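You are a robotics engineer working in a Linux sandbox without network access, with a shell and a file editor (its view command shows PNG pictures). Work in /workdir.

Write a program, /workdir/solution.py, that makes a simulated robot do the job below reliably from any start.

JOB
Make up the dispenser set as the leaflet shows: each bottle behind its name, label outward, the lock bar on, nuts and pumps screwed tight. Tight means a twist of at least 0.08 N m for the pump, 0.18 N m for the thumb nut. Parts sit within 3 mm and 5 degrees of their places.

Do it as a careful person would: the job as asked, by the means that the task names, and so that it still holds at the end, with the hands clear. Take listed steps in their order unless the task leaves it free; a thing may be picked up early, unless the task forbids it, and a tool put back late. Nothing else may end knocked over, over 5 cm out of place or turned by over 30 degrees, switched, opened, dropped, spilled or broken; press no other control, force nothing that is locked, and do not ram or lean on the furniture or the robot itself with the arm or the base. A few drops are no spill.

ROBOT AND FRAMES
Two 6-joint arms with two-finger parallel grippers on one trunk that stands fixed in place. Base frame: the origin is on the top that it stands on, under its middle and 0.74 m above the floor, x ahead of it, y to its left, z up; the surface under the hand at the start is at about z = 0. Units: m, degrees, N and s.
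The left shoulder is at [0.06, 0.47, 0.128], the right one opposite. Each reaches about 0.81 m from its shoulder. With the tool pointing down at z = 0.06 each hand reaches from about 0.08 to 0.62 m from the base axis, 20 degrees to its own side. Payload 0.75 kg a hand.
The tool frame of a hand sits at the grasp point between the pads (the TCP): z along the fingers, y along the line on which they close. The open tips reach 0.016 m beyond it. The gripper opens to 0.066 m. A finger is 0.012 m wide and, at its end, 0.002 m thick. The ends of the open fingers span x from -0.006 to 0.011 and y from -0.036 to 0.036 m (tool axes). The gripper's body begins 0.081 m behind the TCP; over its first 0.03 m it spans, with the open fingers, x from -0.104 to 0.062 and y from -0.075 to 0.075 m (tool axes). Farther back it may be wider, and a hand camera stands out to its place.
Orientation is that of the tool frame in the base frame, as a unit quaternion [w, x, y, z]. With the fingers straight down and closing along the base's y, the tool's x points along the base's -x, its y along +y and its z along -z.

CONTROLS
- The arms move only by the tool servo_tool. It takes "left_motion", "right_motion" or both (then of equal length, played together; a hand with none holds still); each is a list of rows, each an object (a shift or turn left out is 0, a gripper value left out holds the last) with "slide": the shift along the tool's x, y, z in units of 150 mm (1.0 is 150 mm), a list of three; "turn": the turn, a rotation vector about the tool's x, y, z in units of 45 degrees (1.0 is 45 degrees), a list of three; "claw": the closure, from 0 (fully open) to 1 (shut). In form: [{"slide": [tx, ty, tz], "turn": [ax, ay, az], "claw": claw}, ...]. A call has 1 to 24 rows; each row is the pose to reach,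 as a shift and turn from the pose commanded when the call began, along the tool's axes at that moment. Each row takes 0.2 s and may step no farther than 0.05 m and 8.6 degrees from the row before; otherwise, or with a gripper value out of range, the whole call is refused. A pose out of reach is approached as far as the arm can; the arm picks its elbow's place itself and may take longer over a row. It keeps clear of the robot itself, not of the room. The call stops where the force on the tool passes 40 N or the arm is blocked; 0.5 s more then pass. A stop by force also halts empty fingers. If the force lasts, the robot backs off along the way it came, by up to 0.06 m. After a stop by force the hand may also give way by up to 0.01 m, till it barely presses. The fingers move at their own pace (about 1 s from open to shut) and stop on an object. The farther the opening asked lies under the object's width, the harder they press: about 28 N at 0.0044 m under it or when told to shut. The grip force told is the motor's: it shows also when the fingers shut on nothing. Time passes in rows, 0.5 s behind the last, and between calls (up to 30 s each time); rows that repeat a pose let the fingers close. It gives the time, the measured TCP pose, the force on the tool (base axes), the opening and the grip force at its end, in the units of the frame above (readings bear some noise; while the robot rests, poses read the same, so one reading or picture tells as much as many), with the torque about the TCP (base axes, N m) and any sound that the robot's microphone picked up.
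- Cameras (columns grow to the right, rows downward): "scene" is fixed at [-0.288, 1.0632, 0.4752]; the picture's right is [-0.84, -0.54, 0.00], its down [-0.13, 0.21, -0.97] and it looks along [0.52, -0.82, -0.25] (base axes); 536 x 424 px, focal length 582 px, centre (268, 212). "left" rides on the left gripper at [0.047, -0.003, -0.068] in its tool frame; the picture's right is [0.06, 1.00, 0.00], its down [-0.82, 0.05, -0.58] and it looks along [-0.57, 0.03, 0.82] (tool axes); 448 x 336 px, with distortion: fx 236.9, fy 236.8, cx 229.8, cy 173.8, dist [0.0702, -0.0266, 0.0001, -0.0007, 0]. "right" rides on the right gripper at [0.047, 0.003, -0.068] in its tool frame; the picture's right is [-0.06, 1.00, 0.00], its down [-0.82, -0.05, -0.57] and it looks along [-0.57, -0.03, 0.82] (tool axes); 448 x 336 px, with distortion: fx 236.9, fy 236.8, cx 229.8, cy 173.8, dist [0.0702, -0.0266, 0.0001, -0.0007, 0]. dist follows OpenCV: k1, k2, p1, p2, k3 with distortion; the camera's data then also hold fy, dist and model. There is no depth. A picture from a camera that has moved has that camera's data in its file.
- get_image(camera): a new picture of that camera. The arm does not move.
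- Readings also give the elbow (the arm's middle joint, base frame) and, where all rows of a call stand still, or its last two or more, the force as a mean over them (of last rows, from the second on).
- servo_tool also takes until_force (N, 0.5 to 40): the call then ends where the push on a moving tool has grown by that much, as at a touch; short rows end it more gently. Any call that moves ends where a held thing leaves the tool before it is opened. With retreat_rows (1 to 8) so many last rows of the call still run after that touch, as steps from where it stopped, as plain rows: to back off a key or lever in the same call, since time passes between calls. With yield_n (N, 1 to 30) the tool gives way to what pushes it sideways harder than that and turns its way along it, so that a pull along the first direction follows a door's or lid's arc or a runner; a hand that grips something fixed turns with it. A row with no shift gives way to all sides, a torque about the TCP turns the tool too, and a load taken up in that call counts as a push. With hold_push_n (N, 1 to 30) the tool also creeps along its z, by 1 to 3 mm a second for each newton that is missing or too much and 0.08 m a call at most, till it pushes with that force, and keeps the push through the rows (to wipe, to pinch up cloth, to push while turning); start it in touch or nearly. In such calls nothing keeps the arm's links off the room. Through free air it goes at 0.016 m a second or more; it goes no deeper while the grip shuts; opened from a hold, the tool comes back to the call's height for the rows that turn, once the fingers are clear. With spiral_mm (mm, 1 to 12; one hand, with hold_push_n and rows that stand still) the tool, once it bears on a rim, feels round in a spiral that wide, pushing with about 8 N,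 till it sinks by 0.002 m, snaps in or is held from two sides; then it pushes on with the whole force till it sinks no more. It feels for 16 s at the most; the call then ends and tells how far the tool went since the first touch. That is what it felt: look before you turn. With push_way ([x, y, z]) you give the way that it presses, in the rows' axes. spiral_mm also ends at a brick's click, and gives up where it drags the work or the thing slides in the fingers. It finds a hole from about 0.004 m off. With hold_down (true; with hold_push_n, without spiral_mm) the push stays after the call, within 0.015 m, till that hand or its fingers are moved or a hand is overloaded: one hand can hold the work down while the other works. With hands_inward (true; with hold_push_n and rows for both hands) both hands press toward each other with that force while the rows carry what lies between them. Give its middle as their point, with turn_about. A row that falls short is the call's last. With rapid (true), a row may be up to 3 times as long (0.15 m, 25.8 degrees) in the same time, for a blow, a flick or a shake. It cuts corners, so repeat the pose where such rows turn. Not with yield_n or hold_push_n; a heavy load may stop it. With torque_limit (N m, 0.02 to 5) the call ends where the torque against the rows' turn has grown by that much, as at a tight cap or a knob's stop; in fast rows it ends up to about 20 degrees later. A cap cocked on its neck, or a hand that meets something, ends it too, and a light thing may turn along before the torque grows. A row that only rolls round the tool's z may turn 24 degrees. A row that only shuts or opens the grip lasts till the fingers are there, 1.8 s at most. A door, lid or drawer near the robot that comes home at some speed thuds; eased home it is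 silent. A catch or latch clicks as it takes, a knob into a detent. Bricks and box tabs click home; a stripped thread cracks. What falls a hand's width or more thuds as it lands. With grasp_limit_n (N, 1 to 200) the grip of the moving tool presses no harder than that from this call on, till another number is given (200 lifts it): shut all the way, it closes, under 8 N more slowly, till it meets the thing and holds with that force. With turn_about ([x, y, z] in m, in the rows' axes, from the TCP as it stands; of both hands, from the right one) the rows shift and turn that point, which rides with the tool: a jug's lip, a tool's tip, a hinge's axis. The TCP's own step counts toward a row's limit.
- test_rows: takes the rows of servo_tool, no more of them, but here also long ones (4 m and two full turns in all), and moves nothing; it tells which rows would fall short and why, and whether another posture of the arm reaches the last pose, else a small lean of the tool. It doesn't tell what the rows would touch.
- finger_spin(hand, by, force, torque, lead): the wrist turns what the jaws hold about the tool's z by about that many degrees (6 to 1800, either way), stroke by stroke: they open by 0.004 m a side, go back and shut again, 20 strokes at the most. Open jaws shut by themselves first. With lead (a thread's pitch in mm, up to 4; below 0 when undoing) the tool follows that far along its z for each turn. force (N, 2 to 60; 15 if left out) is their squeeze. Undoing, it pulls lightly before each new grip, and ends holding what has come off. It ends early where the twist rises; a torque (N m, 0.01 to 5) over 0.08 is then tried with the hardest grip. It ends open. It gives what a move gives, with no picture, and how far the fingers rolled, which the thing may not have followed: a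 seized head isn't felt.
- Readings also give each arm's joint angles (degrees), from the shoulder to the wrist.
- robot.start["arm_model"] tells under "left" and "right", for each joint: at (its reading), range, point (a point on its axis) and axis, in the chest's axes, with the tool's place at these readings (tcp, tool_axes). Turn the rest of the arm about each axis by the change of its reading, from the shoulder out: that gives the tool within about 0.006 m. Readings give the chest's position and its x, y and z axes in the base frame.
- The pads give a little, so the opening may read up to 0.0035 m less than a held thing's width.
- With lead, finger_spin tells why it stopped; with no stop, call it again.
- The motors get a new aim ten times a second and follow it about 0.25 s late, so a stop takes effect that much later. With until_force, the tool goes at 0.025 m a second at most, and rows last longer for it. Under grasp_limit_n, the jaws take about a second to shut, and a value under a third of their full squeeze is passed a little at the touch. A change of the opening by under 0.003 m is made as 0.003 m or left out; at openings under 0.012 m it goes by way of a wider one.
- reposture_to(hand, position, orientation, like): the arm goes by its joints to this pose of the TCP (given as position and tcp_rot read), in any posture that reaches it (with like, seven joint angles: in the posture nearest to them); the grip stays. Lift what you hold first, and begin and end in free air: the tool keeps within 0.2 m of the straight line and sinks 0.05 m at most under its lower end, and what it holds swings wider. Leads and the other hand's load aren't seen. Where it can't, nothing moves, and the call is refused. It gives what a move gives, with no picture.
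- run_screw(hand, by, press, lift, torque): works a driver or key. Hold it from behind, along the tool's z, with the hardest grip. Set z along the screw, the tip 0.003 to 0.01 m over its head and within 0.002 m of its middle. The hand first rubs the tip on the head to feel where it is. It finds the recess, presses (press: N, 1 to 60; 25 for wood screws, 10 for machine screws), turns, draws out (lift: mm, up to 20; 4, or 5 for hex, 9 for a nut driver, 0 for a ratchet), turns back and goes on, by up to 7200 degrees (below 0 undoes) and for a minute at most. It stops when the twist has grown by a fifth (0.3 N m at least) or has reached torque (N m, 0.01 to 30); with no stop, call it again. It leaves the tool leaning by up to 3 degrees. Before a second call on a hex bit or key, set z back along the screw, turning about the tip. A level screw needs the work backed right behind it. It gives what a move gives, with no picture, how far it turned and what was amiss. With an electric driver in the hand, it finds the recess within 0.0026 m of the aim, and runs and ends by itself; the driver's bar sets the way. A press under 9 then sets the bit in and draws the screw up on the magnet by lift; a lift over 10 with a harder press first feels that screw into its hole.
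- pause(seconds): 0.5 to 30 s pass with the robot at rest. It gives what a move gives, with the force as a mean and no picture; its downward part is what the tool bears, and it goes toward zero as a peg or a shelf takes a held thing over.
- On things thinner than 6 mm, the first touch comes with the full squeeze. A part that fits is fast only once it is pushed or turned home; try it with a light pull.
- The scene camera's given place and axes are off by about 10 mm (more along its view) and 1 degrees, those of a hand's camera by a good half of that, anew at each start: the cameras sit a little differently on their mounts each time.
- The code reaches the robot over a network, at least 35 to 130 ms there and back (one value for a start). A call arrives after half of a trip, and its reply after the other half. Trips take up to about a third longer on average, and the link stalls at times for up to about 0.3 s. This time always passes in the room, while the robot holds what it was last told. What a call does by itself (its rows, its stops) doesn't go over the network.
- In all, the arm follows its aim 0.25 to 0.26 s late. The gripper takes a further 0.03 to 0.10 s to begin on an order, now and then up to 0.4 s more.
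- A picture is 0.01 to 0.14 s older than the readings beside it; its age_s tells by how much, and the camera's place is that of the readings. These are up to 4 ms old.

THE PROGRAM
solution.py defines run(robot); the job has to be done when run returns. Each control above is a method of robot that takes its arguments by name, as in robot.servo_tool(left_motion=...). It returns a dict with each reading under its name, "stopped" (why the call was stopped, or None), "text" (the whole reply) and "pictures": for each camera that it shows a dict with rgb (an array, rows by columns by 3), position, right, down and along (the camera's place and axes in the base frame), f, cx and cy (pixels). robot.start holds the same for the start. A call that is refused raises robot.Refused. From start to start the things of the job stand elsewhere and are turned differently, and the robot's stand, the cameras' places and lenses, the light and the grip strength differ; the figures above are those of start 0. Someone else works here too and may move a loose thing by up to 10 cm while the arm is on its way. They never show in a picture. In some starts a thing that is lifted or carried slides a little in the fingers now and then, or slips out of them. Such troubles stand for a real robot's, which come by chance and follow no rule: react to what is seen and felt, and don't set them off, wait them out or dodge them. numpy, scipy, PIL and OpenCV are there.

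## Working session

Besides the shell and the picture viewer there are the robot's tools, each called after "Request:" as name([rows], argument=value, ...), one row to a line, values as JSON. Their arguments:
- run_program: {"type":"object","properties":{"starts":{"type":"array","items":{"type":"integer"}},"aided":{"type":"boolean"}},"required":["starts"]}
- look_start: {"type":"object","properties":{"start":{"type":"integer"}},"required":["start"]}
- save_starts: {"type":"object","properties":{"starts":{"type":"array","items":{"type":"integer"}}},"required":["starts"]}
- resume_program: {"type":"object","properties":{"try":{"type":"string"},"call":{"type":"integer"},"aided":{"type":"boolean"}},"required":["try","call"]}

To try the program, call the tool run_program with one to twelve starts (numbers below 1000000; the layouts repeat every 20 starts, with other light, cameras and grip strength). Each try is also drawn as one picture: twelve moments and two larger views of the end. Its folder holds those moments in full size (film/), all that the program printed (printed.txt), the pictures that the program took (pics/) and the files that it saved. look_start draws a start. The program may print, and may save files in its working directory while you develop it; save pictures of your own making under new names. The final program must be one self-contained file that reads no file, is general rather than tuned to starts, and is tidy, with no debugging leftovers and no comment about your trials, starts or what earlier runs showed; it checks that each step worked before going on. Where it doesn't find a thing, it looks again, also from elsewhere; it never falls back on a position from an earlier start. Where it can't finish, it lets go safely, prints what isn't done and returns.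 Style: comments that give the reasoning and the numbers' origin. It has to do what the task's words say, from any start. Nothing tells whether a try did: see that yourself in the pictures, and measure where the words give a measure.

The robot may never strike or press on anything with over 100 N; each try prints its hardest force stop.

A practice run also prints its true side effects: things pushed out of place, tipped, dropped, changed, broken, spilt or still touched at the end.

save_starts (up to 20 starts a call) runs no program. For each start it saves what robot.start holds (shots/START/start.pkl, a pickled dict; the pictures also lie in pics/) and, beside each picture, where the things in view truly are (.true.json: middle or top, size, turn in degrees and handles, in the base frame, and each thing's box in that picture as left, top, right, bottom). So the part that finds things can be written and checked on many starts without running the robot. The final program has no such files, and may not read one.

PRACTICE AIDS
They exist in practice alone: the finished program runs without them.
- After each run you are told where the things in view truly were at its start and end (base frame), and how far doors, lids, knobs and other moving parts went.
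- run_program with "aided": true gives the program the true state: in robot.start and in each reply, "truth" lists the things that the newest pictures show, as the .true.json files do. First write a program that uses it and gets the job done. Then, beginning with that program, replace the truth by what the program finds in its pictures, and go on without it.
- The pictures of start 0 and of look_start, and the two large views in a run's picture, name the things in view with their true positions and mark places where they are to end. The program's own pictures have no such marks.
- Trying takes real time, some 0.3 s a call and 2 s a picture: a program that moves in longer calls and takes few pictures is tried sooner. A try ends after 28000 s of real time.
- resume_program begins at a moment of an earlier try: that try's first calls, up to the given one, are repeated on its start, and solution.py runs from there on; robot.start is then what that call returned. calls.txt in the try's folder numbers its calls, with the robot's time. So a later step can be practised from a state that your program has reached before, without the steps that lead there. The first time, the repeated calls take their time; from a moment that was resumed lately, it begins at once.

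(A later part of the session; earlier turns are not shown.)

```bash
cd /workdir && cat dev/s00_head.py dev/s10_shapes.py dev/s20_view.py
```

```text
"""Make up the dispenser set."""
import itertools
import re

import cv2
import numpy as np
from scipy.spatial.transform import Rotation

MM = 0.001
DEG = np.pi / 180
UP = np.array([0.0, 0.0, 1.0])


class Trouble(Exception):
    """A step did not work out; the caller may try it again."""


# ---------------------------------------------------------------- poses (4 x 4)

def mm(*values):
    return np.array(values, float) * MM


def pose(shift=(0, 0, 0), turn=(0, 0, 0)):
    """The pose with this origin and this rotation vector (radians)."""
    T = np.eye(4)
    T[:3, :3] = cv2.Rodrigues(np.array(turn, float))[0]
    T[:3, 3] = shift
    return T


def upright(x, y, z, yaw):
    return pose((x, y, z), (0, 0, yaw))


def inverse(T):
    back = np.eye(4)
    back[:3, :3] = T[:3, :3].T
    back[:3, 3] = -T[:3, :3].T @ T[:3, 3]
    return back


def carry(T, points):
    return np.asarray(points, float) @ T[:3, :3].T + T[:3, 3]


def six(T):
    """Shift and rotation vector of a pose, as six numbers."""
    return np.r_[T[:3, 3], Rotation.from_matrix(T[:3, :3]).as_rotvec()]


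def unsix(v):
    return pose(v[:3], v[3:])


def adjoint(T):
    """Takes a small motion (shift, turn) given in frame T into T's parent frame."""
    R, (x, y, z) = T[:3, :3], T[:3, 3]
    A = np.zeros((6, 6))
    A[:3, :3] = A[3:, 3:] = R
    A[:3, 3:] = np.array([[0, -z, y], [z, 0, -x], [-y, x, 0]]) @ R
    return A


def spread_of(shift, turn):
    """Covariance of a pose from its deviations in mm and degrees, one or three of each."""
    return np.diag(np.r_[np.ones(3) * shift * MM, np.ones(3) * turn * DEG] ** 2)


def yaw_of(T):
    return np.arctan2(T[1, 0], T[0, 0])


def tilt_of(T):
    return np.arccos(np.clip(T[2, 2], -1, 1))


def wrap(angle, period=2 * np.pi):
    return (angle + period / 2) % period - period / 2


def heading_of(v):
    return np.arctan2(v[1], v[0])


def length(v):
    return float(np.linalg.norm(v))


def unit(v):
    return np.asarray(v, float) / (length(v) + 1e-12)


# ---------------------------------------------------------------- shapes
# A shape gives the edges that it shows to an eye, as rows of point, tangent and
# the direction in which the picture has to get darker across it (0 if either),
# tells which points it hides from that eye, and has a skin of points about 5 mm
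# apart, by which the hands keep clear of it.

def spaced(low, high, step=5 * MM):
    return np.linspace(low, high, int(np.ceil((high - low) / step)) + 1)


def stroke(a, b, dark=(0, 0, 0)):
    a, b = np.array(a, float), np.array(b, float)
    count = max(2, int(length(b - a) / (0.7 * MM)))
    rows = np.empty((count, 9))
    rows[:, :3] = a + np.outer((np.arange(count) + 0.5) / count, b - a)
    rows[:, 3:6] = (b - a) / count
    rows[:, 6:] = dark
    return rows


def circle(x, y, z, radius, dark=0):
    """A level circle; dark is 1 where its inside is the darker, -1 its outside."""
    count = max(24, int(2 * np.pi * radius / (0.7 * MM)))
    a = np.arange(count) * 2 * np.pi / count
    out = np.c_[np.cos(a), np.sin(a), 0 * a]
    along = np.cross(UP, out) * 2 * np.pi * radius / count
    return np.c_[out * radius + (x, y, z), along, -dark * out]


def outline(corners, dark=0):
    """A closed line through the corners, with dark as for a circle."""
    corners = np.array(corners, float)
    middle = corners.mean(0)
    return np.vstack([stroke(a, b, dark * unit(middle - (a + b) / 2))
                      for a, b in zip(corners, np.roll(corners, -1, 0))])


class Mark:
    """Edges on a face, seen only from the side that the face looks to."""

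    def __init__(self, rows, facing=UP):
        self.rows, self.facing = rows, np.array(facing, float)
        self.skin = np.empty((0, 3))

    def edges(self, eye):
        sight = eye - self.rows[:, :3]
        # Under 7 degrees of slant a face's edges run together in the picture.
        return self.rows[sight @ self.facing > 0.12 * np.linalg.norm(sight, axis=1)]

    def hides(self, eye, points):
        return np.zeros(len(points), bool)


class Block:
    """A box. With rounded edges only its outline shows sharply."""

    def __init__(self, low, high, rounding=0.0, sunk=0.0):
        self.low, self.high = np.array(low, float), np.array(high, float)
        self.rounding = rounding
        self.sunk = sunk        # marks this deep under the top are still in sight
        grid = np.array(list(itertools.product(*map(spaced, self.low, self.high))))
        self.skin = grid[((grid == self.low) | (grid == self.high)).any(1)]

    def edges(self, eye):
        found = [np.empty((0, 9))]
        r = self.rounding
        ends = (self.low + r, self.high - r)
        for k in range(3):
            i, j = (k + 1) % 3, (k + 2) % 3
            for si, sj in itertools.product((0, 1), repeat=2):
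                a = ends[0].copy()
                a[i], a[j] = ends[si][i], ends[sj][j]
                b = a.copy()
                b[k] = ends[1][k]
                out = np.zeros(3)
                out[i], out[j] = 2 * si - 1, 2 * sj - 1
                sight = eye - a
                seen = int(sight[i] * out[i] > r) + int(sight[j] * out[j] > r)
                if seen == 0 or (r and seen == 2):
                    continue
                if r:
                    sight[k] = 0
                    side = unit(np.cross(np.eye(3)[k], sight))
                    side *= np.sign(side @ out)
                    a, b = a + r * side, b + r * side
                found.append(stroke(a, b))
        return np.vstack(found)

    def hides(self, eye, points):
        shrink = 0.3 * MM + 0.3 * self.rounding
        with np.errstate(divide="ignore", invalid="ignore"):
            t0 = (self.low + shrink - eye) / (points - eye)
            t1 = (self.high - shrink - self.sunk * UP - eye) / (points - eye)
        enter, leave = np.minimum(t0, t1).max(1), np.maximum(t0, t1).min(1)
        return (enter < leave) & (enter < 1) & (leave > 0)


class Plate(Block):
    """A box with upright holes, each given as x and radius, along its middle line."""

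    def __init__(self, low, high, rounding, holes):
        super().__init__(low, high, rounding)
        self.holes = holes
        self.rims = [circle(x, 0, self.high[2], radius) for x, radius in holes]

    def edges(self, eye):
        return np.vstack([super().edges(eye)] + self.rims)

    def hides(self, eye, points):
        hidden, ray = super().hides(eye, points), points - eye
        with np.errstate(divide="ignore", invalid="ignore"):
            crossings = [eye + ray * np.minimum((z - eye[2]) / ray[:, 2:], 1)
                         for z in (self.low[2], self.high[2])]
        for x, radius in self.holes:
            off = [np.hypot(at[:, 0] - x, at[:, 1]) for at in crossings]
            hidden &= np.maximum(*off) > radius
        return hidden


class Rod:
    """An upright cylinder; rims names the end circles that show as edges."""

    def __init__(self, x, y, radius, foot, top, rims=("foot", "top"), dark=0):
        self.at, self.radius = np.array([x, y]), radius
        self.foot, self.top, self.dark = foot, top, dark
        self.rims = [circle(x, y, getattr(self, rim), radius) for rim in rims]
        self.skin = np.vstack([circle(x, y, z, radius)[::6, :3] for z in spaced(foot, top)])

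    def edges(self, eye):
        found = [np.empty((0, 9))] + self.rims
        sight = eye[:2] - self.at
        if length(sight) > 1.5 * self.radius:
            for sign in (-1, 1):
                a = np.arctan2(sight[1], sight[0]) + sign * np.arccos(self.radius / length(sight))
                out = np.array([np.cos(a), np.sin(a), 0])
                x, y = self.at + self.radius * out[:2]
                found.append(stroke((x, y, self.foot), (x, y, self.top), -self.dark * out))
        return np.vstack(found)

    def hides(self, eye, points):
        ray, start = points - eye, eye[:2] - self.at
        a = (ray[:, :2] ** 2).sum(1) + 1e-12
        b = ray[:, :2] @ start
        room = b * b - a * (start @ start - (self.radius - 0.2 * MM) ** 2)
        root = np.sqrt(np.maximum(room, 0))
        with np.errstate(divide="ignore", invalid="ignore"):
            t0 = (self.foot + 0.1 * MM - eye[2]) / ray[:, 2]
            t1 = (self.top - 0.1 * MM - eye[2]) / ray[:, 2]
        enter = np.maximum((-b - root) / a, np.minimum(t0, t1))
        leave = np.minimum((-b + root) / a, np.maximum(t0, t1))
        return (room > 0) & (enter < leave) & (enter < 1) & (leave > 0)


class Group:
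    """Shapes that stand together at a pose. With shows off they only hide."""

    def __init__(self, shapes, at=None, shows=True):
        self.shapes, self.shows = list(shapes), shows
        self.at = np.eye(4) if at is None else at
        self.back = inverse(self.at)

    @property
    def skin(self):
        return carry(self.at, np.vstack([shape.skin for shape in self.shapes]))

    def edges(self, eye):
        if not self.shows:
            return np.empty((0, 9))
        eye = carry(self.back, eye)
        rows = np.vstack([shape.edges(eye) for shape in self.shapes])
        turn = self.at[:3, :3].T
        return np.c_[carry(self.at, rows[:, :3]), rows[:, 3:6] @ turn, rows[:, 6:] @ turn]

    def hides(self, eye, points):
        eye, points = carry(self.back, eye), carry(self.back, points)
        hidden = np.zeros(len(points), bool)
        for shape in self.shapes:
            hidden |= shape.hides(eye, points)
        return hidden


# ---------------------------------------------------------------- pictures

class Fit:
    """A shape's pose in the camera's frame, and how well the picture bears it out."""

    def __init__(self, at, info, match, count):
        self.at = at            # pose of the shape
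        self.info = info        # inverse covariance from the edges, in the shape's axes
        self.match = match      # share of the edges in view that were found
        self.count = count      # edge points in view, one every 3 px


class View:
    """One picture, and the fitting of shapes to its edges."""

    def __init__(self, picture):
        self.rgb = np.ascontiguousarray(picture["rgb"]).astype(np.float32)
        self.height, self.width = self.rgb.shape[:2]
        self.f = np.array([picture["f"], picture.get("fy", picture["f"])])
        self.centre = np.array([picture["cx"], picture["cy"]])
        self.dist = np.array(picture.get("dist", np.zeros(5)), float)
        axes = np.array([picture["right"], picture["down"], picture["along"]]).T
        self.told = pose(picture["position"], Rotation.from_matrix(axes).as_rotvec())
        self.free = np.ones((self.height, self.width), bool)
        self.free[:2] = self.free[-2:] = self.free[:, :2] = self.free[:, -2:] = False
        # Brightness and two colour differences. Shadows hardly change the latter,
        # so those count for more.
        mix = np.array([[1 / 3, 1 / 3, 1 / 3], [1.0, -1.0, 0], [0.5, 0.5, -1.0]], np.float32)
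        self.tones = cv2.GaussianBlur(self.rgb @ mix.T, (0, 0), 0.6)
        self.maps = {}
        self.hue, self.saturation, self.brightness = self.colours()

    def colours(self):
        """Hue and saturation from the logarithms of red and blue over green, which shade
        leaves alone. The cast is taken out by the wooden top, which is at 0.11, -0.27."""
        soft = cv2.GaussianBlur(self.rgb, (0, 0), 1.2)
        red, blue = (np.log((soft[..., k] + 5) / (soft[..., 1] + 5)) for k in (0, 2))
        brightness = soft.mean(2)
        top = (np.abs(red - 0.11) < 0.15) & (np.abs(blue + 0.27) < 0.16) & (brightness > 60)
        if top.mean() > 0.08:
            red, blue = red - np.median(red[top]) + 0.11, blue - np.median(blue[top]) - 0.27
        return np.degrees(np.arctan2(-blue, red)), np.hypot(red, blue), brightness

    def coloured(self, colour):
        """Which pixels have one of the COLOURS."""
        values = self.hue, self.saturation, self.brightness
        return np.all([(low <= v) & (v < high) for v, (low, high) in zip(values, COLOURS[colour])], axis=0)

    def share(self, colour, points):
        """Which share of those points that are in view has this colour, and how many are."""
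        pixels, shown = self.in_view(points)
        i = np.rint(pixels[shown]).astype(int)
        return self.coloured(colour)[i[:, 1], i[:, 0]].sum() / max(len(i), 1), len(i)

    def redness(self, points):
        """The mean logarithm of red over green at those points that are in view."""
        pixels, shown = self.in_view(points)
        i = np.rint(pixels[shown]).astype(int)
        red = (self.saturation * np.cos(self.hue * DEG))[i[:, 1], i[:, 0]]
        return red.mean() if len(red) else np.nan

    def cover(self, points):
        """Leave out the part of the picture that the hull of these points takes up."""
        mask = np.zeros(self.free.shape, np.uint8)
        cv2.fillConvexPoly(mask, cv2.convexHull(self.project(points).astype(np.int32)), 1)
        self.free &= cv2.dilate(mask, np.ones((5, 5), np.uint8)) == 0

    def project(self, points):
        points = np.asarray(points, float)
        u = points[..., :2] / np.maximum(points[..., 2:], 1e-4)
        r2 = np.minimum((u * u).sum(-1, keepdims=True), 2.0)
        return u * (1 + self.dist[0] * r2 + self.dist[1] * r2 * r2) * self.f + self.centre

    def ray(self, pixels):
        """Directions (z = 1) in the camera's frame through these pixels."""
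        bent = (np.asarray(pixels, float) - self.centre) / self.f
        u = bent
        for _ in range(5):
            r2 = (u * u).sum(-1, keepdims=True)
            u = bent / (1 + self.dist[0] * r2 + self.dist[1] * r2 * r2)
        return np.concatenate([u, np.ones_like(u[..., :1])], -1)

    def in_view(self, points):
        """Pixels of these points, and which of them the picture shows."""
        pixels = self.project(points)
        i = np.clip(np.rint(pixels), 0, (self.width - 1, self.height - 1)).astype(int)
        return pixels, self.free[i[..., 1], i[..., 0]] & (np.asarray(points)[..., 2] > 0.02)

    def visible_edges(self, shape, at, spacing=3.0):
        """The shape's edge points in view, about spacing px apart: their rows, pixels,
        normals in the picture, and the sign of the brightness step along those."""
        eye = inverse(at)[:3, 3]
        rows = shape.edges(eye)
        pixels, shown = self.in_view(carry(at, rows[:, :3]))
        rows, pixels = rows[shown], pixels[shown]
        step = self.project(carry(at, rows[:, :3] + rows[:, 3:6])) - pixels
        size = np.linalg.norm(step, axis=1) + 1e-9
        keep = np.diff(np.floor(np.cumsum(np.minimum(size, spacing)) / spacing), prepend=0) > 0
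        keep[keep] = ~shape.hides(eye, rows[keep, :3])
        rows, pixels, step = rows[keep], pixels[keep], step[keep] / size[keep, None]
        normals = np.c_[-step[:, 1], step[:, 0]]
        darker = self.project(carry(at, rows[:, :3] + 1e-4 * rows[:, 6:])) - pixels
        return rows, pixels, normals, -np.sign(np.round((darker * normals).sum(1), 6))

    def steps(self, pixels, normals, signs, reach):
        """Edges met along each normal within reach px: their offsets and how clear
        they are (0 to 1), with 0 where there is no peak."""
        t = np.arange(-reach - 2, reach + 3, dtype=float)
        tangents = np.c_[normals[:, 1], -normals[:, 0]]
        profile = 0
        for side in (-1.5, 0, 1.5):     # the mean along the edge lessens the grain
            grid = (pixels + side * tangents)[:, None] + t[None, :, None] * normals[:, None]
            grid = grid.astype(np.float32)
            profile = profile + cv2.remap(self.tones, grid, None, cv2.INTER_LINEAR,
                                          borderMode=cv2.BORDER_REPLICATE) / 3
        slope = profile[:, 2:] - profile[:, :-2]
        size = np.linalg.norm(slope, axis=2)
        before, here, after = size[:, :-2], size[:, 1:-1], size[:, 2:]
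        peak = (here >= before) & (here > after)
        offset = t[2:-2] + 0.5 * (before - after) / np.minimum(before - 2 * here + after, -1e-6)
        # Contrast is taken against the brightness there, so edges in shadow count too.
        contrast = here / (profile[:, 2:-2, 0] + 25)
        clear = peak * contrast ** 2 / (contrast ** 2 + 0.06 ** 2)
        clear[slope[:, 1:-1, 0] * signs[:, None] < 0] *= 0.15
        return np.where(peak, offset, 0), clear

    def fit(self, shape, at, spread, reach=8, expected=None):
        """Fit the shape from the pose at. spread is the covariance of the expected pose
        (shift, turn in the shape's axes), reach how many px an edge may be off."""
        expected = at if expected is None else expected
        prior = np.linalg.inv(spread)
        info, match, count = np.zeros((6, 6)), 0.0, 0
        widths = [w for w in (12, 8, 5.5, 4, 3, 2, 1.4) if w <= reach * 0.6] + [1.0, 0.8]
        for width in widths:
            rows, pixels, normals, signs = self.visible_edges(shape, at)
            count = len(rows)
            if count < 8:
                return Fit(at, np.zeros((6, 6)), 0.0, count)
            offset, clear = self.steps(pixels, normals, signs, int(2 * width + 1.5))
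            points = rows[:, :3]
            seen = carry(at, points)
            # How each edge point moves along its normal as the shape shifts and turns.
            pull = normals * self.f / seen[:, 2:]
            pull = np.c_[pull, -(pull * seen[:, :2]).sum(1) / seen[:, 2]] @ at[:3, :3]
            J = np.c_[pull, np.cross(points, pull)]
            astray = six(inverse(expected) @ at)
            move = np.zeros(6)
            for _ in range(4):
                # Each point is drawn to the edges near it, by their clearness; the
                # constant stands for "none of these".
                near = clear * np.exp(-0.5 * ((offset - (J @ move)[:, None]) / width) ** 2)
                total = near.sum(1)
                aim = (near * offset).sum(1) / (total + 1e-9)
                # Neighbouring points share their errors: each counts as 1.5 widths off.
                weight = total / (total + 0.25) / (1.5 * width) ** 2
                info = J.T @ (weight[:, None] * J)
                move = np.linalg.solve(info + prior, J.T @ (weight * aim) - prior @ astray)
            at = at @ unsix(move)
            match = float(near.max(1).mean())
        return Fit(at, info, match, count)

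    def edge_maps(self, slack):
        """How clear an edge lies within slack px of each pixel: maps 0 to 15 for the
        directions in which it gets brighter, 16 to 23 for either sense."""
        if slack not in self.maps:
            soft = cv2.GaussianBlur(self.tones, (0, 0), 1.0)
            gx, gy = (cv2.Sobel(soft, cv2.CV_32F, *d) / (4 * (soft[..., :1] + 25))
                      for d in ((1, 0), (0, 1)))
            whole = (gx * gx + gy * gy).sum(2) + 1e-9
            clear = whole / (whole + 0.05 ** 2) * self.free
            disc = cv2.getStructuringElement(cv2.MORPH_ELLIPSE, (2 * slack + 1,) * 2)
            maps = np.zeros((24, self.height, self.width), np.float32)
            for k in range(8):
                slope = gx * np.float32(np.cos(k * np.pi / 8)) + gy * np.float32(np.sin(k * np.pi / 8))
                answer = clear * ((slope * slope).sum(2) / whole) ** 6
                for i, part in ((k, slope[..., 0] > 0), (k + 8, slope[..., 0] <= 0)):
                    maps[i] = cv2.GaussianBlur(cv2.dilate(answer * part, disc), (0, 0), slack / 2)
                maps[16 + k] = np.maximum(maps[k], maps[k + 8])
            # Clutter answers in all directions alike, and so gains nothing.
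            self.maps[slack] = (maps - 0.8 * maps[16:].mean(0) - 0.05) * self.free
        return self.maps[slack]

    def search(self, shape, trials, slack=4, best=6):
        """Try the shape at each pose of trials, moved by each of the shifts (camera axes)
        that go with it. Returns the best few poses that differ from each other."""
        maps, found = self.edge_maps(slack), []
        for at, shifts in trials:
            shifts, eye = np.asarray(shifts, np.float32), inverse(at)[:3, 3]
            rows = shape.edges(eye)
            rows = rows[::len(rows) // 200 + 1]
            rows = rows[~shape.hides(eye, rows[:, :3])]
            points = carry(at, rows[:, :3]).astype(np.float32) + shifts[:, None]
            pixels, shown = self.in_view(points)
            # An edge's normal in the picture is that of the plane through it and the eye.
            normal = np.cross(points, (rows[:, 3:6] @ at[:3, :3].T).astype(np.float32))
            darker = (normal * (rows[:, 6:] @ at[:3, :3].T)).sum(2)
            k = np.rint(np.arctan2(normal[..., 1], normal[..., 0]) * 8 / np.pi).astype(int)
            k = np.where(rows[:, 6:].any(1), (k + 8 * (darker > 0)) % 16, 16 + k % 8)
            i = np.clip(np.rint(pixels), 0, (self.width - 1, self.height - 1)).astype(int)
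            score = (maps[k, i[..., 1], i[..., 0]] * shown).sum(1) / max(len(rows), 1)
            found += [(score[j], shifts[j], at) for j in np.argsort(-score)[:2 * best]]
        chosen = []
        for _, shift, at in sorted(found, key=lambda item: -item[0])[:400]:
            at = pose(shift) @ at
            apart = (six(inverse(other) @ at) for other in chosen)
            if all(length(d[:3]) > 0.008 * slack * length(at[:3, 3]) or length(d[3:]) > 12 * DEG for d in apart):
                chosen.append(at)
                if len(chosen) == best:
                    break
        return chosen
```

```bash
cd /workdir && cat dev/s30_parts.py dev/s40_belief.py
```

```text
# ---------------------------------------------------------------- the parts
# Sizes were measured in close pictures of the parts. Each part's frame has z up
# its axis and its front (names, label, nozzle) toward -y.

PITCH = 66 * MM             # from pocket to pocket
POST = 122 * MM             # from the stand's middle to each post
DECK = 35 * MM              # top of the stand's base
POCKET_FLOOR = 12 * MM
BAR_SEAT = 108 * MM         # the posts' shoulders
STUD_TIP = 128 * MM
BOTTLE_SHOULDER = 95 * MM
BOTTLE_TOP = 123 * MM
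BAR_THICKNESS = 8 * MM
TUBE = 80 * MM              # a pump's dip tube, under its collar
TRAY_FLOOR = 6 * MM
RACK_TOP = 94 * MM

# Colours as ranges of hue (degrees), saturation and brightness; see View.coloured.
COLOURS = {
    "green": ((105, 175), (0.22, 9), (8, 256)),
    "white": ((-181, 181), (0, 0.19), (55, 256)),
    "orange": ((43, 63), (0.75, 9), (12, 256)),
    "brass": ((60, 90), (0.6, 9), (15, 256)),
    "red wood": ((15, 50), (0.25, 1.15), (8, 256)),
    "pine": ((48, 80), (0.42, 1.1), (12, 256)),
    "black": ((-181, 181), (0, 0.45), (0, 75)),
    "blue": ((-165, -105), (0.2, 9), (12, 256)),
}


class Kind:
    """A sort of part. heart holds points inside it, which from every side lie within
    its outline; period is the turn about z after which its shape looks the same;
    shapes under tail show only while it is out of its holder."""

    def __init__(self, shapes, heart, period, tail=(), weight=0.0, feet=((0, 0, 0),)):
        self.shape, self.whole, self.weight = Group(shapes), Group([*shapes, *tail]), weight
        self.skin, self.heart, self.period = self.whole.skin, np.array(heart) * MM, period
        self.feet = np.array(feet, float)
        self.middle = self.heart.mean(0) * (0, 0, 1)
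        self.radius = np.linalg.norm(self.shape.skin[:, :2], axis=1).max()


def stand_kind():
    shapes = [Block(mm(-137, -40, 0), (137 * MM, 40 * MM, DECK), sunk=1.5 * MM)]
    for k in (-1, 0, 1):    # a pocket shows best at the foot of its chamfer
        corners = [(k * PITCH + i * 24.8 * MM, j * 24.8 * MM, DECK - 1.5 * MM)
                   for i, j in ((-1, -1), (1, -1), (1, 1), (-1, 1))]
        shapes.append(Mark(outline(corners, dark=1)))
    for x in (-POST, POST):
        shapes += [Rod(x, 0, 6 * MM, DECK, BAR_SEAT),
                   Rod(x, 0, 2.75 * MM, BAR_SEAT, STUD_TIP, rims=("top",))]
    return Kind(shapes, [(x, 0, 30) for x in (-100, 0, 100)], np.pi)


STAND = stand_kind()
BOTTLE = Kind([Block(mm(-24, -24, 0), (24 * MM, 24 * MM, BOTTLE_SHOULDER), rounding=5 * MM),
               Rod(0, 0, 10.9 * MM, BOTTLE_SHOULDER + 2 * MM, BOTTLE_TOP, rims=("top",)),
               Mark(circle(0, 0, BOTTLE_TOP, 8.2 * MM, dark=1))],
              list(itertools.product((-17, 0, 17), (-17, 0, 17), (8, 35, 60, 88))), np.pi / 2, weight=2.3)
BAR = Kind([Plate(mm(-137, -22, 0), (137 * MM, 22 * MM, BAR_THICKNESS), 1.5 * MM,
                  [(k * PITCH, 12.7 * MM) for k in (-1, 0, 1)] + [(-POST, 3.5 * MM), (POST, 3.5 * MM)])],
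           list(itertools.product((-110, -95, -38, -28, 28, 38, 95, 110), (-14, 0, 14), (6,))), np.pi,
           weight=0.6, feet=((-POST, 0, 0), (POST, 0, 0)))
NUT = Kind([Rod(0, 0, *mm(8, 0, 7), rims=("foot",)), Rod(0, 0, *mm(13, 7, 18), rims=("foot",)),
            Rod(0, 0, *mm(12.2, 18, 19), rims=("top",)), Mark(circle(0, 0, *mm(19, 3.4), dark=1))],
           list(itertools.product((-7, 0, 7), (-7, 7), (13, 17))), 0)
PUMP = Kind([Rod(0, 0, *mm(16, 0, 18), dark=1), Rod(0, 0, *mm(6, 18, 29), rims=(), dark=1),
             Rod(0, 0, *mm(11.5, 29, 39.5), dark=1), Block(mm(-3.3, -29, 32), mm(3.3, -11.5, 38.5))],
            list(itertools.product((-9, 0, 9), (-9, 0, 9), (4, 14)))
            + list(itertools.product((-6, 6), (-6, 6), (34,))) + [(0, -18, 35), (0, -25, 35)], 2 * np.pi,
            tail=[Rod(0, 0, 3 * MM, -TUBE, 0, rims=())], weight=0.2)
# The sides and the end of the nozzle, where it stands out over the collar.
NOZZLE = [Mark(stroke(mm(*a, 37), mm(*b, 37))) for a, b in
          (((-3.1, -17), (-3.1, -28)), ((3.1, -17), (3.1, -28)), ((-2.5, -28.8), (2.5, -28.8)))]
RACK = Kind([Block(mm(-120, -18, 6), (120 * MM, 18 * MM, RACK_TOP))],
            list(itertools.product((-110, -55, -30, 30, 55, 110), (0,), (30, 60, 90))), np.pi)


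# ---------------------------------------------------------------- what is where
# The arms' readings are off by several degrees, so one Kalman filter holds a tree
# of frames (joint zeros, hands, cameras, parts), each with six unknown errors.
# Every fit in a picture ties a part to a camera and corrects them all.

class Belief:
    def __init__(self):
        self.frames, self.cov = [], np.zeros((0, 0))

    def add(self, frame):
        """Make room for a frame's errors, and return their place in the state."""
        self.frames.append(frame)
        self.cov = np.pad(self.cov, (0, 6))
        return slice(len(self.cov) - 6, len(self.cov))

    def chain(self, frame):
        """A frame's pose in the room, and how it moves (in its axes) with the errors."""
        if frame is None:
            return np.eye(4), np.zeros((6, len(self.cov)))
        T, H = self.chain(frame.parent)
        at, own = frame.local()
        H = adjoint(inverse(at)) @ H
        H[:, frame.span] += own
        return T @ at, H

    def between(self, camera, frame):
        """The frame as the camera should see it: pose, covariance and Jacobian."""
        (A, Ha), (B, Hb) = self.chain(camera), self.chain(frame)
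        at = inverse(A) @ B
        H = Hb - adjoint(inverse(at)) @ Ha
        return at, H @ self.cov @ H.T + spread_of(0.02, 0.01), H

    def learn(self, camera, frame, fit):
        _, spread, H = self.between(camera, frame)
        prior = np.linalg.inv(spread)
        gain = self.cov @ H.T @ prior
        for _ in range(3):      # errors of several degrees are not quite linear
            change = gain @ six(inverse(self.between(camera, frame)[0]) @ fit.at)
            for other in self.frames:
                other.correct(change[other.span])
        # However many edges agree, the shapes are true to only 0.3 mm and 0.15 degrees.
        floor = np.linalg.inv(spread_of(0.3, 0.15))
        info = fit.info - fit.info @ np.linalg.solve(fit.info + floor, fit.info)
        self.cov -= gain @ (spread - np.linalg.inv(prior + info)) @ gain.T
        self.cov = (self.cov + self.cov.T) / 2


class Frame:
    """A pose within a parent frame (None: the room), known but for a small error."""

    def __init__(self, belief, parent=None, at=np.eye(4), spread=0):
        self.belief, self.span = belief, belief.add(self)
        self.put(parent, at, spread)

    def put(self, parent, at, spread):
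        self.parent, self.at = parent, at
        self.belief.cov[self.span] = self.belief.cov[:, self.span] = 0
        self.loosen(spread)

    def attach(self, parent, spread):
        """Let it ride with another parent from where it is now."""
        self.put(parent, self.seen_from(parent), spread)

    def loosen(self, spread):
        self.belief.cov[self.span, self.span] += spread

    def fade(self, kept, spread):
        """Keep only this share of what is known about a passing error."""
        self.at = unsix(kept * six(self.at))
        self.belief.cov[self.span] *= kept
        self.belief.cov[:, self.span] *= kept
        self.loosen((1 - kept ** 2) * spread)

    def local(self):
        return self.at, np.eye(6)

    def correct(self, change):
        self.at = self.at @ unsix(change)

    @property
    def pose(self):
        return self.belief.chain(self)[0]

    def seen_from(self, other):
        return inverse(self.belief.chain(other)[0]) @ self.pose


class Thing(Frame):
    def __init__(self, belief, name, kind, colour):
        super().__init__(belief)
        self.name, self.kind, self.colour = name, kind, colour
        self.known = False

    @property
    def middle(self):
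        return carry(self.pose, self.kind.middle)

    def turn(self, angle):
        """Take another side for its front; the thing itself stays as it is."""
        half = upright(0, 0, 0, angle)
        self.at = self.at @ half
        back = adjoint(inverse(half))
        self.belief.cov[self.span] = back @ self.belief.cov[self.span]
        self.belief.cov[:, self.span] = self.belief.cov[:, self.span] @ back.T
```

```bash
cd /workdir && cat dev/s50_arm.py
```

```text
# ---------------------------------------------------------------- arms

JOINTS = [0, 1, 3, 4, 5, 6]     # the third of the seven listed joints is fixed
GAPE = 66 * MM
DOWN = pose(turn=(0, np.pi, 0))
PADS = mm(2.5, 0, 0)            # the line midway between the fingertips, in the tool's frame
WRIST = (0, 0, -0.2)            # where the last three axes meet, in the tool's frame
# Upper arm and forearm span 0.604 m when straight; the arm still tracks well at 0.599.
STRETCH = 0.598
# A wall stands 0.08 m beyond the right shoulder, and the elbow is 0.07 m wide.
ELBOW_LIMIT = -0.497
# A joint rests this far behind its aim, whichever way it came. The figures are 0.7 of
# the measured play, since too much allowance would make a correction overshoot.
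PLAY = np.array([0.1, 0.38, 0.38, 0.1, 0.1, 0.35]) * DEG
# How far each joint gives under a load, per N m.
GIVE = np.array([0, 1.0, 0.5, 1.5, 1.5, 0]) * DEG
# What joint zeros alone leave unexplained of the hand's true pose.
WANDER = spread_of((1.5, 1.5, 2.0), 0.3)


def hand_pose(position, heading, lean=0.0):
    """Fingers down, the camera looking toward heading, the tips leant that way."""
    return upright(*position, heading) @ pose(turn=(0, -lean, 0)) @ DOWN


def shifted(T, shift):
    return pose(shift) @ T


def raised(T, height):
    """The pose moved straight up to this height, if it is lower."""
    return shifted(T, UP * max(0, height - T[2, 3]))


def fingers(opening):
    """The outline of both fingers in the tool's frame, as the hand's camera sees it."""
    rows = []
    for s in (-1, 1):
        def at(x, y, z):
            return mm(x, 0, z) + (0, s * (opening / 2 + y * MM), 0)
        rows += [stroke(at(7.35, 0, 16), at(-2.35, 0, 16), (0, s, 0)),
                 stroke(at(7.35, 2, 16), at(13.7, 16.1, -16), (-1, 0, 0)),
                 stroke(at(-2.35, 0, 16), at(-15.2, 3.5, -20), (0, s, 0))]
    return Group([Mark(np.vstack(rows), (0, 0, -1))])


def finger_hulls(opening):
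    """Points whose hull takes in a finger, with 1 mm to spare, for each finger."""
    hull = mm((6.2, -0.8, 17), (6.2, 4, 17), (-4.6, -0.8, 17), (-4.6, 4, 17), (14.5, -0.8, -24),
              (14.5, 22, -24), (-19, 3, -24), (-19, 22, -24), (17, -0.8, -38), (17, 50, -30),
              (-35, 3, -60), (-35, 50, -60)) + (0, opening / 2, 0)
    return hull, hull * (1, -1, 1)


def hand_clearance(points, opening):
    """About how near these points (tool frame) come to the hand, whose outline was
    measured in pictures from the other hand's camera."""
    x, y, z = points[:, 0], np.abs(points[:, 1]), points[:, 2]
    back = np.clip(16 * MM - z, 0, 66 * MM)     # the fingers thicken behind their tips
    out = y - opening / 2
    finger = np.max([z - 16 * MM, 0.95 * (x - 7.5 * MM - 0.33 * back), 0.95 * (-2.5 * MM - 0.37 * back - x),
                     0.09 * back - out, 0.9 * (out - 2 * MM - 0.44 * back)], axis=0)
    rail = np.max([z + 79 * MM, np.abs(x) - 16 * MM, y - 77 * MM], axis=0)
    body = np.max([z + 88 * MM, x - 35 * MM, -110 * MM - x, y - 28 * MM], axis=0)
    camera = np.linalg.norm(points - mm(52, 0, -83), axis=1) - 16 * MM
    return np.min([finger, rail, body, camera], initial=1.0)


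class Joints(Frame):
    """The tool's frame as the joints place it; its errors are the joints' zeros."""

    def __init__(self, belief, model, chest):
        # Deviations as found by fitting the zeros to pictures of the stand.
        super().__init__(belief, spread=np.diag((np.array([2, 0.7, 0.7, 4, 2, 2.5]) * DEG) ** 2))
        self.zeros = np.zeros(6)
        self.model_angles = np.array(model["at"])[JOINTS] * DEG
        self.limits = np.array(model["range"])[JOINTS] * DEG
        self.points = np.array(model["point"])[JOINTS] + chest
        self.axes = [unit(model["axis"][j]) for j in JOINTS]
        turn = Rotation.from_matrix(np.array(model["tool_axes"]).T).as_rotvec()
        self.model_tool = pose(np.array(model["tcp"]) + chest, turn)
        self.shoulder = self.points[1]
        self.angles = self.model_angles

    @property
    def sense(self):
        """Whether the last joint counts with (1) or against (-1) a turn about the tool's z."""
        return np.sign(self.axes[5] @ self.model_tool[:3, 2])

    def forward(self, angles):
        """The tool's pose, its motion (in its axes) with each joint, and the joints' places."""
        T, axes, points = np.eye(4), np.empty((6, 3)), np.empty((6, 3))
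        for j, angle in enumerate(angles - self.model_angles):
            axes[j], points[j] = T[:3, :3] @ self.axes[j], carry(T, self.points[j])
            step = pose(turn=self.axes[j] * angle)
            step[:3, 3] = self.points[j] - step[:3, :3] @ self.points[j]
            T = T @ step
        T = T @ self.model_tool
        back = T[:3, :3].T
        return T, np.vstack([back @ np.cross(axes, T[:3, 3] - points).T, back @ axes.T]), points

    def guess(self, T):
        """Angles to solve from: elbow up, the waist facing the wrist, the roll about right."""
        def bearings(T):
            return np.array([heading_of(carry(T, WRIST) - self.shoulder), heading_of(T[:3, 0])])

        swing, turn = bearings(T) - bearings(self.model_tool)
        waist = self.model_angles[0] + self.axes[0][2] * swing
        roll = self.model_angles[5] + self.axes[5][2] * (turn - swing)
        return np.array([waist, 0.3, 1.2, 0, 1.6, roll])

    def backward(self, T, angles):
        """The angles nearest to these that bring the tool to T, or None."""
        for _ in range(25):
            now, J, _ = self.forward(angles)
            error = six(inverse(now) @ T)
            if np.abs(error).max() < 1e-5:
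                return angles
            step = np.linalg.solve(J.T @ J + 1e-6 * np.eye(6), J.T @ error)
            angles = angles + step / max(1, np.abs(step).max() / 0.5)
        return None

    def local(self):
        return self.forward(self.angles + self.zeros)[:2]

    def correct(self, change):
        self.zeros = self.zeros + change


class Arm:
    """One arm, moved to true poses: joint zeros, sag and play are allowed for."""

    def __init__(self, robot, side, belief):
        self.robot, self.side, start = robot, side, robot.start
        self.sign = 1 if side == "left" else -1
        self.joints = Joints(belief, start["arm_model"][side], np.array(start["chest position"]))
        self.hand = Frame(belief, self.joints, spread=WANDER)
        self.take(start)
        self.read_then = self.read()
        self.told_mount = inverse(self.read_then) @ View(start["pictures"][side]).told
        self.camera = Frame(belief, self.hand, self.told_mount, spread_of(4.5, 0.4))
        self.fingers = Frame(belief, self.hand, spread=spread_of(0.5, 0.1))
        self.aim = self.joints.angles       # the angles last commanded
        self.adrift = False                 # whether those are only guessed
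        self.sag = np.zeros(6)              # how far from its aim each joint rests, load aside
        self.held = None

    def take(self, reply):
        """Keep this arm's readings from a reply."""
        w, x, y, z = reply[self.side + "_tcp_rot"]
        T = pose(reply[self.side + "_position"], Rotation.from_quat([x, y, z, w]).as_rotvec())
        self.joints.angles = np.array(reply[self.side + "_joint angles"])[JOINTS] * DEG
        self.refine(T)
        self.opening = reply[self.side + "_opening"]
        self.squeeze = reply[self.side + "_finger_force"]

    def refine(self, T):
        """A read pose is finer than the joint readings, which come in 0.1 degrees."""
        angles = self.joints.backward(T, self.joints.angles)
        if angles is not None:
            self.joints.angles = angles

    def read(self):
        return self.joints.forward(self.joints.angles)[0]

    @property
    def pose(self):
        return self.hand.pose

    @property
    def parked(self):
        """Whether the hand is far enough to its own side to leave the stand to the other."""
        return self.sign * self.pose[1, 3] > 0.28

    def overreach(self, T):
        """How far the wrist would be beyond the arm's stretch."""
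        return length(carry(T, WRIST) - self.joints.shoulder) - STRETCH

    def solve(self, T):
        """The readings at which the hand truly is at T, or None if it cannot get there."""
        if self.overreach(T) > 0:
            return None
        T = T @ inverse(self.hand.at)
        angles = self.joints.backward(T, self.joints.guess(T))
        if angles is None:
            return None
        angles = wrap(angles - self.joints.zeros)
        low, high = self.joints.limits.T
        if (angles < low + 3 * DEG).any() or (angles > high - 3 * DEG).any():
            return None
        return angles if self.joints.forward(angles)[2][2, 1] > ELBOW_LIMIT else None

    def eased(self, T, pivot=(0, 0, 0)):
        """T, leant about a point (tool axes) just enough to bring it within reach."""
        pivot = carry(T, pivot)
        axis = unit(np.cross(pivot - self.joints.shoulder, UP))
        for lean in np.arange(0, 31, 0.5) * DEG:
            leant = pose(pivot, axis * lean) @ pose(-pivot) @ T
            if self.overreach(leant) <= 0:
                return leant
        return T

    def hanging(self, angles):
        """How far the aim has to lie beyond these angles for the joints to rest at them."""
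        T, J, _ = self.joints.forward(angles)
        return self.sag + GIVE * (self.held.kind.weight if self.held else 0) * (T[2, :3] @ J[:3])

    def call(self, control, **options):
        """Run a control and keep its readings. Rows count from the commanded pose, and
        after a stop or a row that fell short that is no longer known."""
        reply = getattr(self.robot, control)(**options)
        self.take(reply)
        reply["halted"] = reply["stopped"] or next((key for key in reply if "out of reach" in key), None)
        if reply["halted"] or control == "finger_spin" or "hold_push_n" in options:
            self.aim, self.adrift = self.joints.angles + self.hanging(self.joints.angles), True
        return reply

    def relax(self):
        """Take the strain off the arm by aiming, in absolute terms, at where it is."""
        aim = self.joints.angles + self.hanging(self.joints.angles)
        T = self.joints.forward(aim)[0]
        x, y, z, w = Rotation.from_matrix(T[:3, :3]).as_quat().tolist()
        try:
            if not self.call("reposture_to", hand=self.side, position=T[:3, 3].tolist(), orientation=[w, x, y, z],
                             like=np.insert(aim / DEG, 2, 0).tolist())["halted"]:
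                self.aim, self.adrift = aim, False
        except self.robot.Refused:
            a = self.joints.forward(self.aim)[0]
            self.play_rows([a @ unsix(s * six(inverse(a) @ T)) for s in (0.25, 0.5, 0.75, 1)], aim)

    def play_rows(self, poses, aim, opening=None, **options):
        """Command these read poses, the last of which has the angles aim."""
        start = self.joints.forward(self.aim)[0]
        for first in range(0, len(poses), 24):
            rows, turn = [], np.zeros(3)
            for T in poses[first:first + 24]:
                step = six(inverse(start) @ T)
                # Past half a turn the rotation vector has to go on, not flip.
                if step[3:] @ turn < 0 and length(turn) > 2:
                    step[3:] *= 1 - 2 * np.pi / length(step[3:])
                turn = step[3:]
                rows.append({"slide": (step[:3] / 0.15).tolist(), "turn": (turn / (45 * DEG)).tolist()})
                if opening is not None:
                    rows[-1]["claw"] = float(np.clip(1 - opening / GAPE, 0, 1))
            self.aim, start = aim, T
            reply = self.call("servo_tool", **{self.side + "_motion": rows}, **options)
            if reply["halted"]:
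                break
        return reply

    def go(self, *targets, opening=None, pace=None):
        """Move in straight lines through these true poses."""
        pace = pace or (0.022 if self.held else 0.035)      # m a row, of 0.05 allowed
        if self.adrift:
            self.relax()
        # What has been learnt of the sag holds only nearby.
        self.sag *= np.exp(-length(targets[-1][:3, 3] - self.pose[:3, 3]) / 0.5)
        poses, aim, before = [], self.aim, self.joints.angles
        for T in targets:
            angles = self.solve(T)
            if angles is None:
                note("unreachable", T=T)  #DEV
                raise Trouble(f"the {self.side} hand cannot reach {T[:3, 3].round(3)}")
            new_aim = angles + self.hanging(angles) + PLAY * np.clip((angles - before) / (0.1 * DEG), -1, 1)
            # Turning as the joints would takes the wrist the way round that it can go.
            blend = [self.joints.forward(aim + s * (new_aim - aim))[0] for s in np.linspace(0, 1, 7)]
            turn = 6 * max(length(six(inverse(a) @ b)[3:]) for a, b in zip(blend, blend[1:]))
            way = blend[-1][:3, 3] - blend[0][:3, 3]
            count = int(max(length(way) / pace, turn / (8 * DEG))) + 1
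            for s in np.arange(1, count + 1) / count:
                poses.append(self.joints.forward(aim + s * (new_aim - aim))[0])
                poses[-1][:3, 3] = blend[0][:3, 3] + s * way
            aim, before = new_aim, angles
        was = self.joints.angles  #DEV
        reply = self.play_rows(poses + poses[-1:], aim, opening)    # a still row to come to rest
        note("go", side=self.side, T=targets[-1], at=self.pose, stopped=reply["halted"], arm=self, before=was)  #DEV
        if reply["halted"]:
            raise Trouble(f"the {self.side} arm was stopped: {reply['halted'][:80]}")

    def settle(self, T, within=1.5 * MM, points=((0, 0, 0),), tries=6, height=2.5 * MM):
        """Correct in free air till these points (tool axes) are within so much of where T
        puts them, sideways and in height. The joints stick and slip by 0.2 degrees,
        so this takes a few goes; it tells whether it got there."""
        for attempt in range(tries + 1):
            off = carry(self.pose, points) - carry(T, points)
            if np.linalg.norm(off[:, :2], axis=1).max() < within and abs(off[:, 2].mean()) < height:
                return True
            if attempt == tries:
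                return False
            self.go(T)
            self.sag += 0.6 * np.clip(self.solve(T) - self.joints.angles, -DEG, DEG)

    def stir(self, radii, sink, twist=0.0):
        """Circle three times about the commanded pose, the radius going from one value to
        the other, while sinking by so much; twist is a rocking about the upright."""
        start, s = self.joints.forward(self.aim)[0], np.arange(1, 23) / 22
        radius = np.interp(s, (0, 0.1, 0.95, 1), (0, *radii, 0))
        ways = np.c_[radius * np.cos(6 * np.pi * s), radius * np.sin(6 * np.pi * s), -sink * s]
        poses = [shifted(start @ pose(turn=(0, 0, twist * np.sin(10 * np.pi * t))), way) for t, way in zip(s, ways)]
        reply = self.play_rows(poses + poses[-1:], self.joints.backward(poses[-1], self.aim))
        if reply["halted"]:
            raise Trouble(f"the {self.side} arm was stopped: {reply['halted'][:80]}")

    @property
    def rolled(self):
        """The last joint's angle, counted the way that a screw is done up."""
        return self.joints.sense * self.joints.angles[5]

    def roll(self, angle, pace=23 * DEG, press=0.0, **options):
        """Turn the last joint by so much, the hand first aiming deeper by press."""
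        if self.adrift:
            self.relax()
        count = min(int(abs(angle) / pace) + 1, 22)
        rows = [{"slide": [0, 0, press / 0.15], "turn": [0, 0, float(angle * min(k / count, 1) / (45 * DEG))]}
                for k in range(0 if press else 1, count + 2)]
        self.aim = self.joints.backward(self.joints.forward(self.aim)[0] @ pose((0, 0, press)), self.aim)
        self.aim[5] += self.joints.sense * angle
        return self.call("servo_tool", **{self.side + "_motion": rows}, **options)

    def roll_range(self):
        """Between which angles the hand can roll where it is; the mast may be in the way."""
        ends = []
        for end in (-168 * DEG, 168 * DEG):
            turns = np.linspace(0, end - self.rolled, 25)
            rows = [{"turn": [0, 0, float(turn / (45 * DEG))]} for turn in turns[1:]]
            short = re.search(r"rows? (\d+)", self.robot.test_rows(**{self.side + "_motion": rows})["text"])
            ends.append(self.rolled + turns[max(int(short[1]) - 3, 0) if short else -1])
        return ends

    def set_fingers(self, opening):
        """Open or shut the fingers, and wait for them."""
        self.play_rows([self.joints.forward(self.aim)[0]], self.aim, opening)

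    def view(self, picture=None):
        """A picture from the hand's camera, the fingers masked."""
        view = View(picture or self.robot.get_image(camera=self.side)["pictures"][self.side])
        self.refine(view.told @ inverse(self.told_mount))
        # The wander is alike in poses within about 0.2 m and 140 degrees of each other.
        moved = six(inverse(self.read_then) @ self.read())
        apart = length(moved[:3]) ** 2 / 0.2 ** 2 + length(moved[3:]) ** 2 / 2.5 ** 2
        self.hand.fade(np.exp(-apart / 2 - 0.005), WANDER)
        self.read_then = self.read()
        view.arm, view.pose = self, self.camera.pose
        view.whole = view.free.copy()
        for hull in finger_hulls(self.opening):
            view.cover(carry(inverse(self.camera.at), hull))
        note("view", view=view)  #DEV
        return view
```

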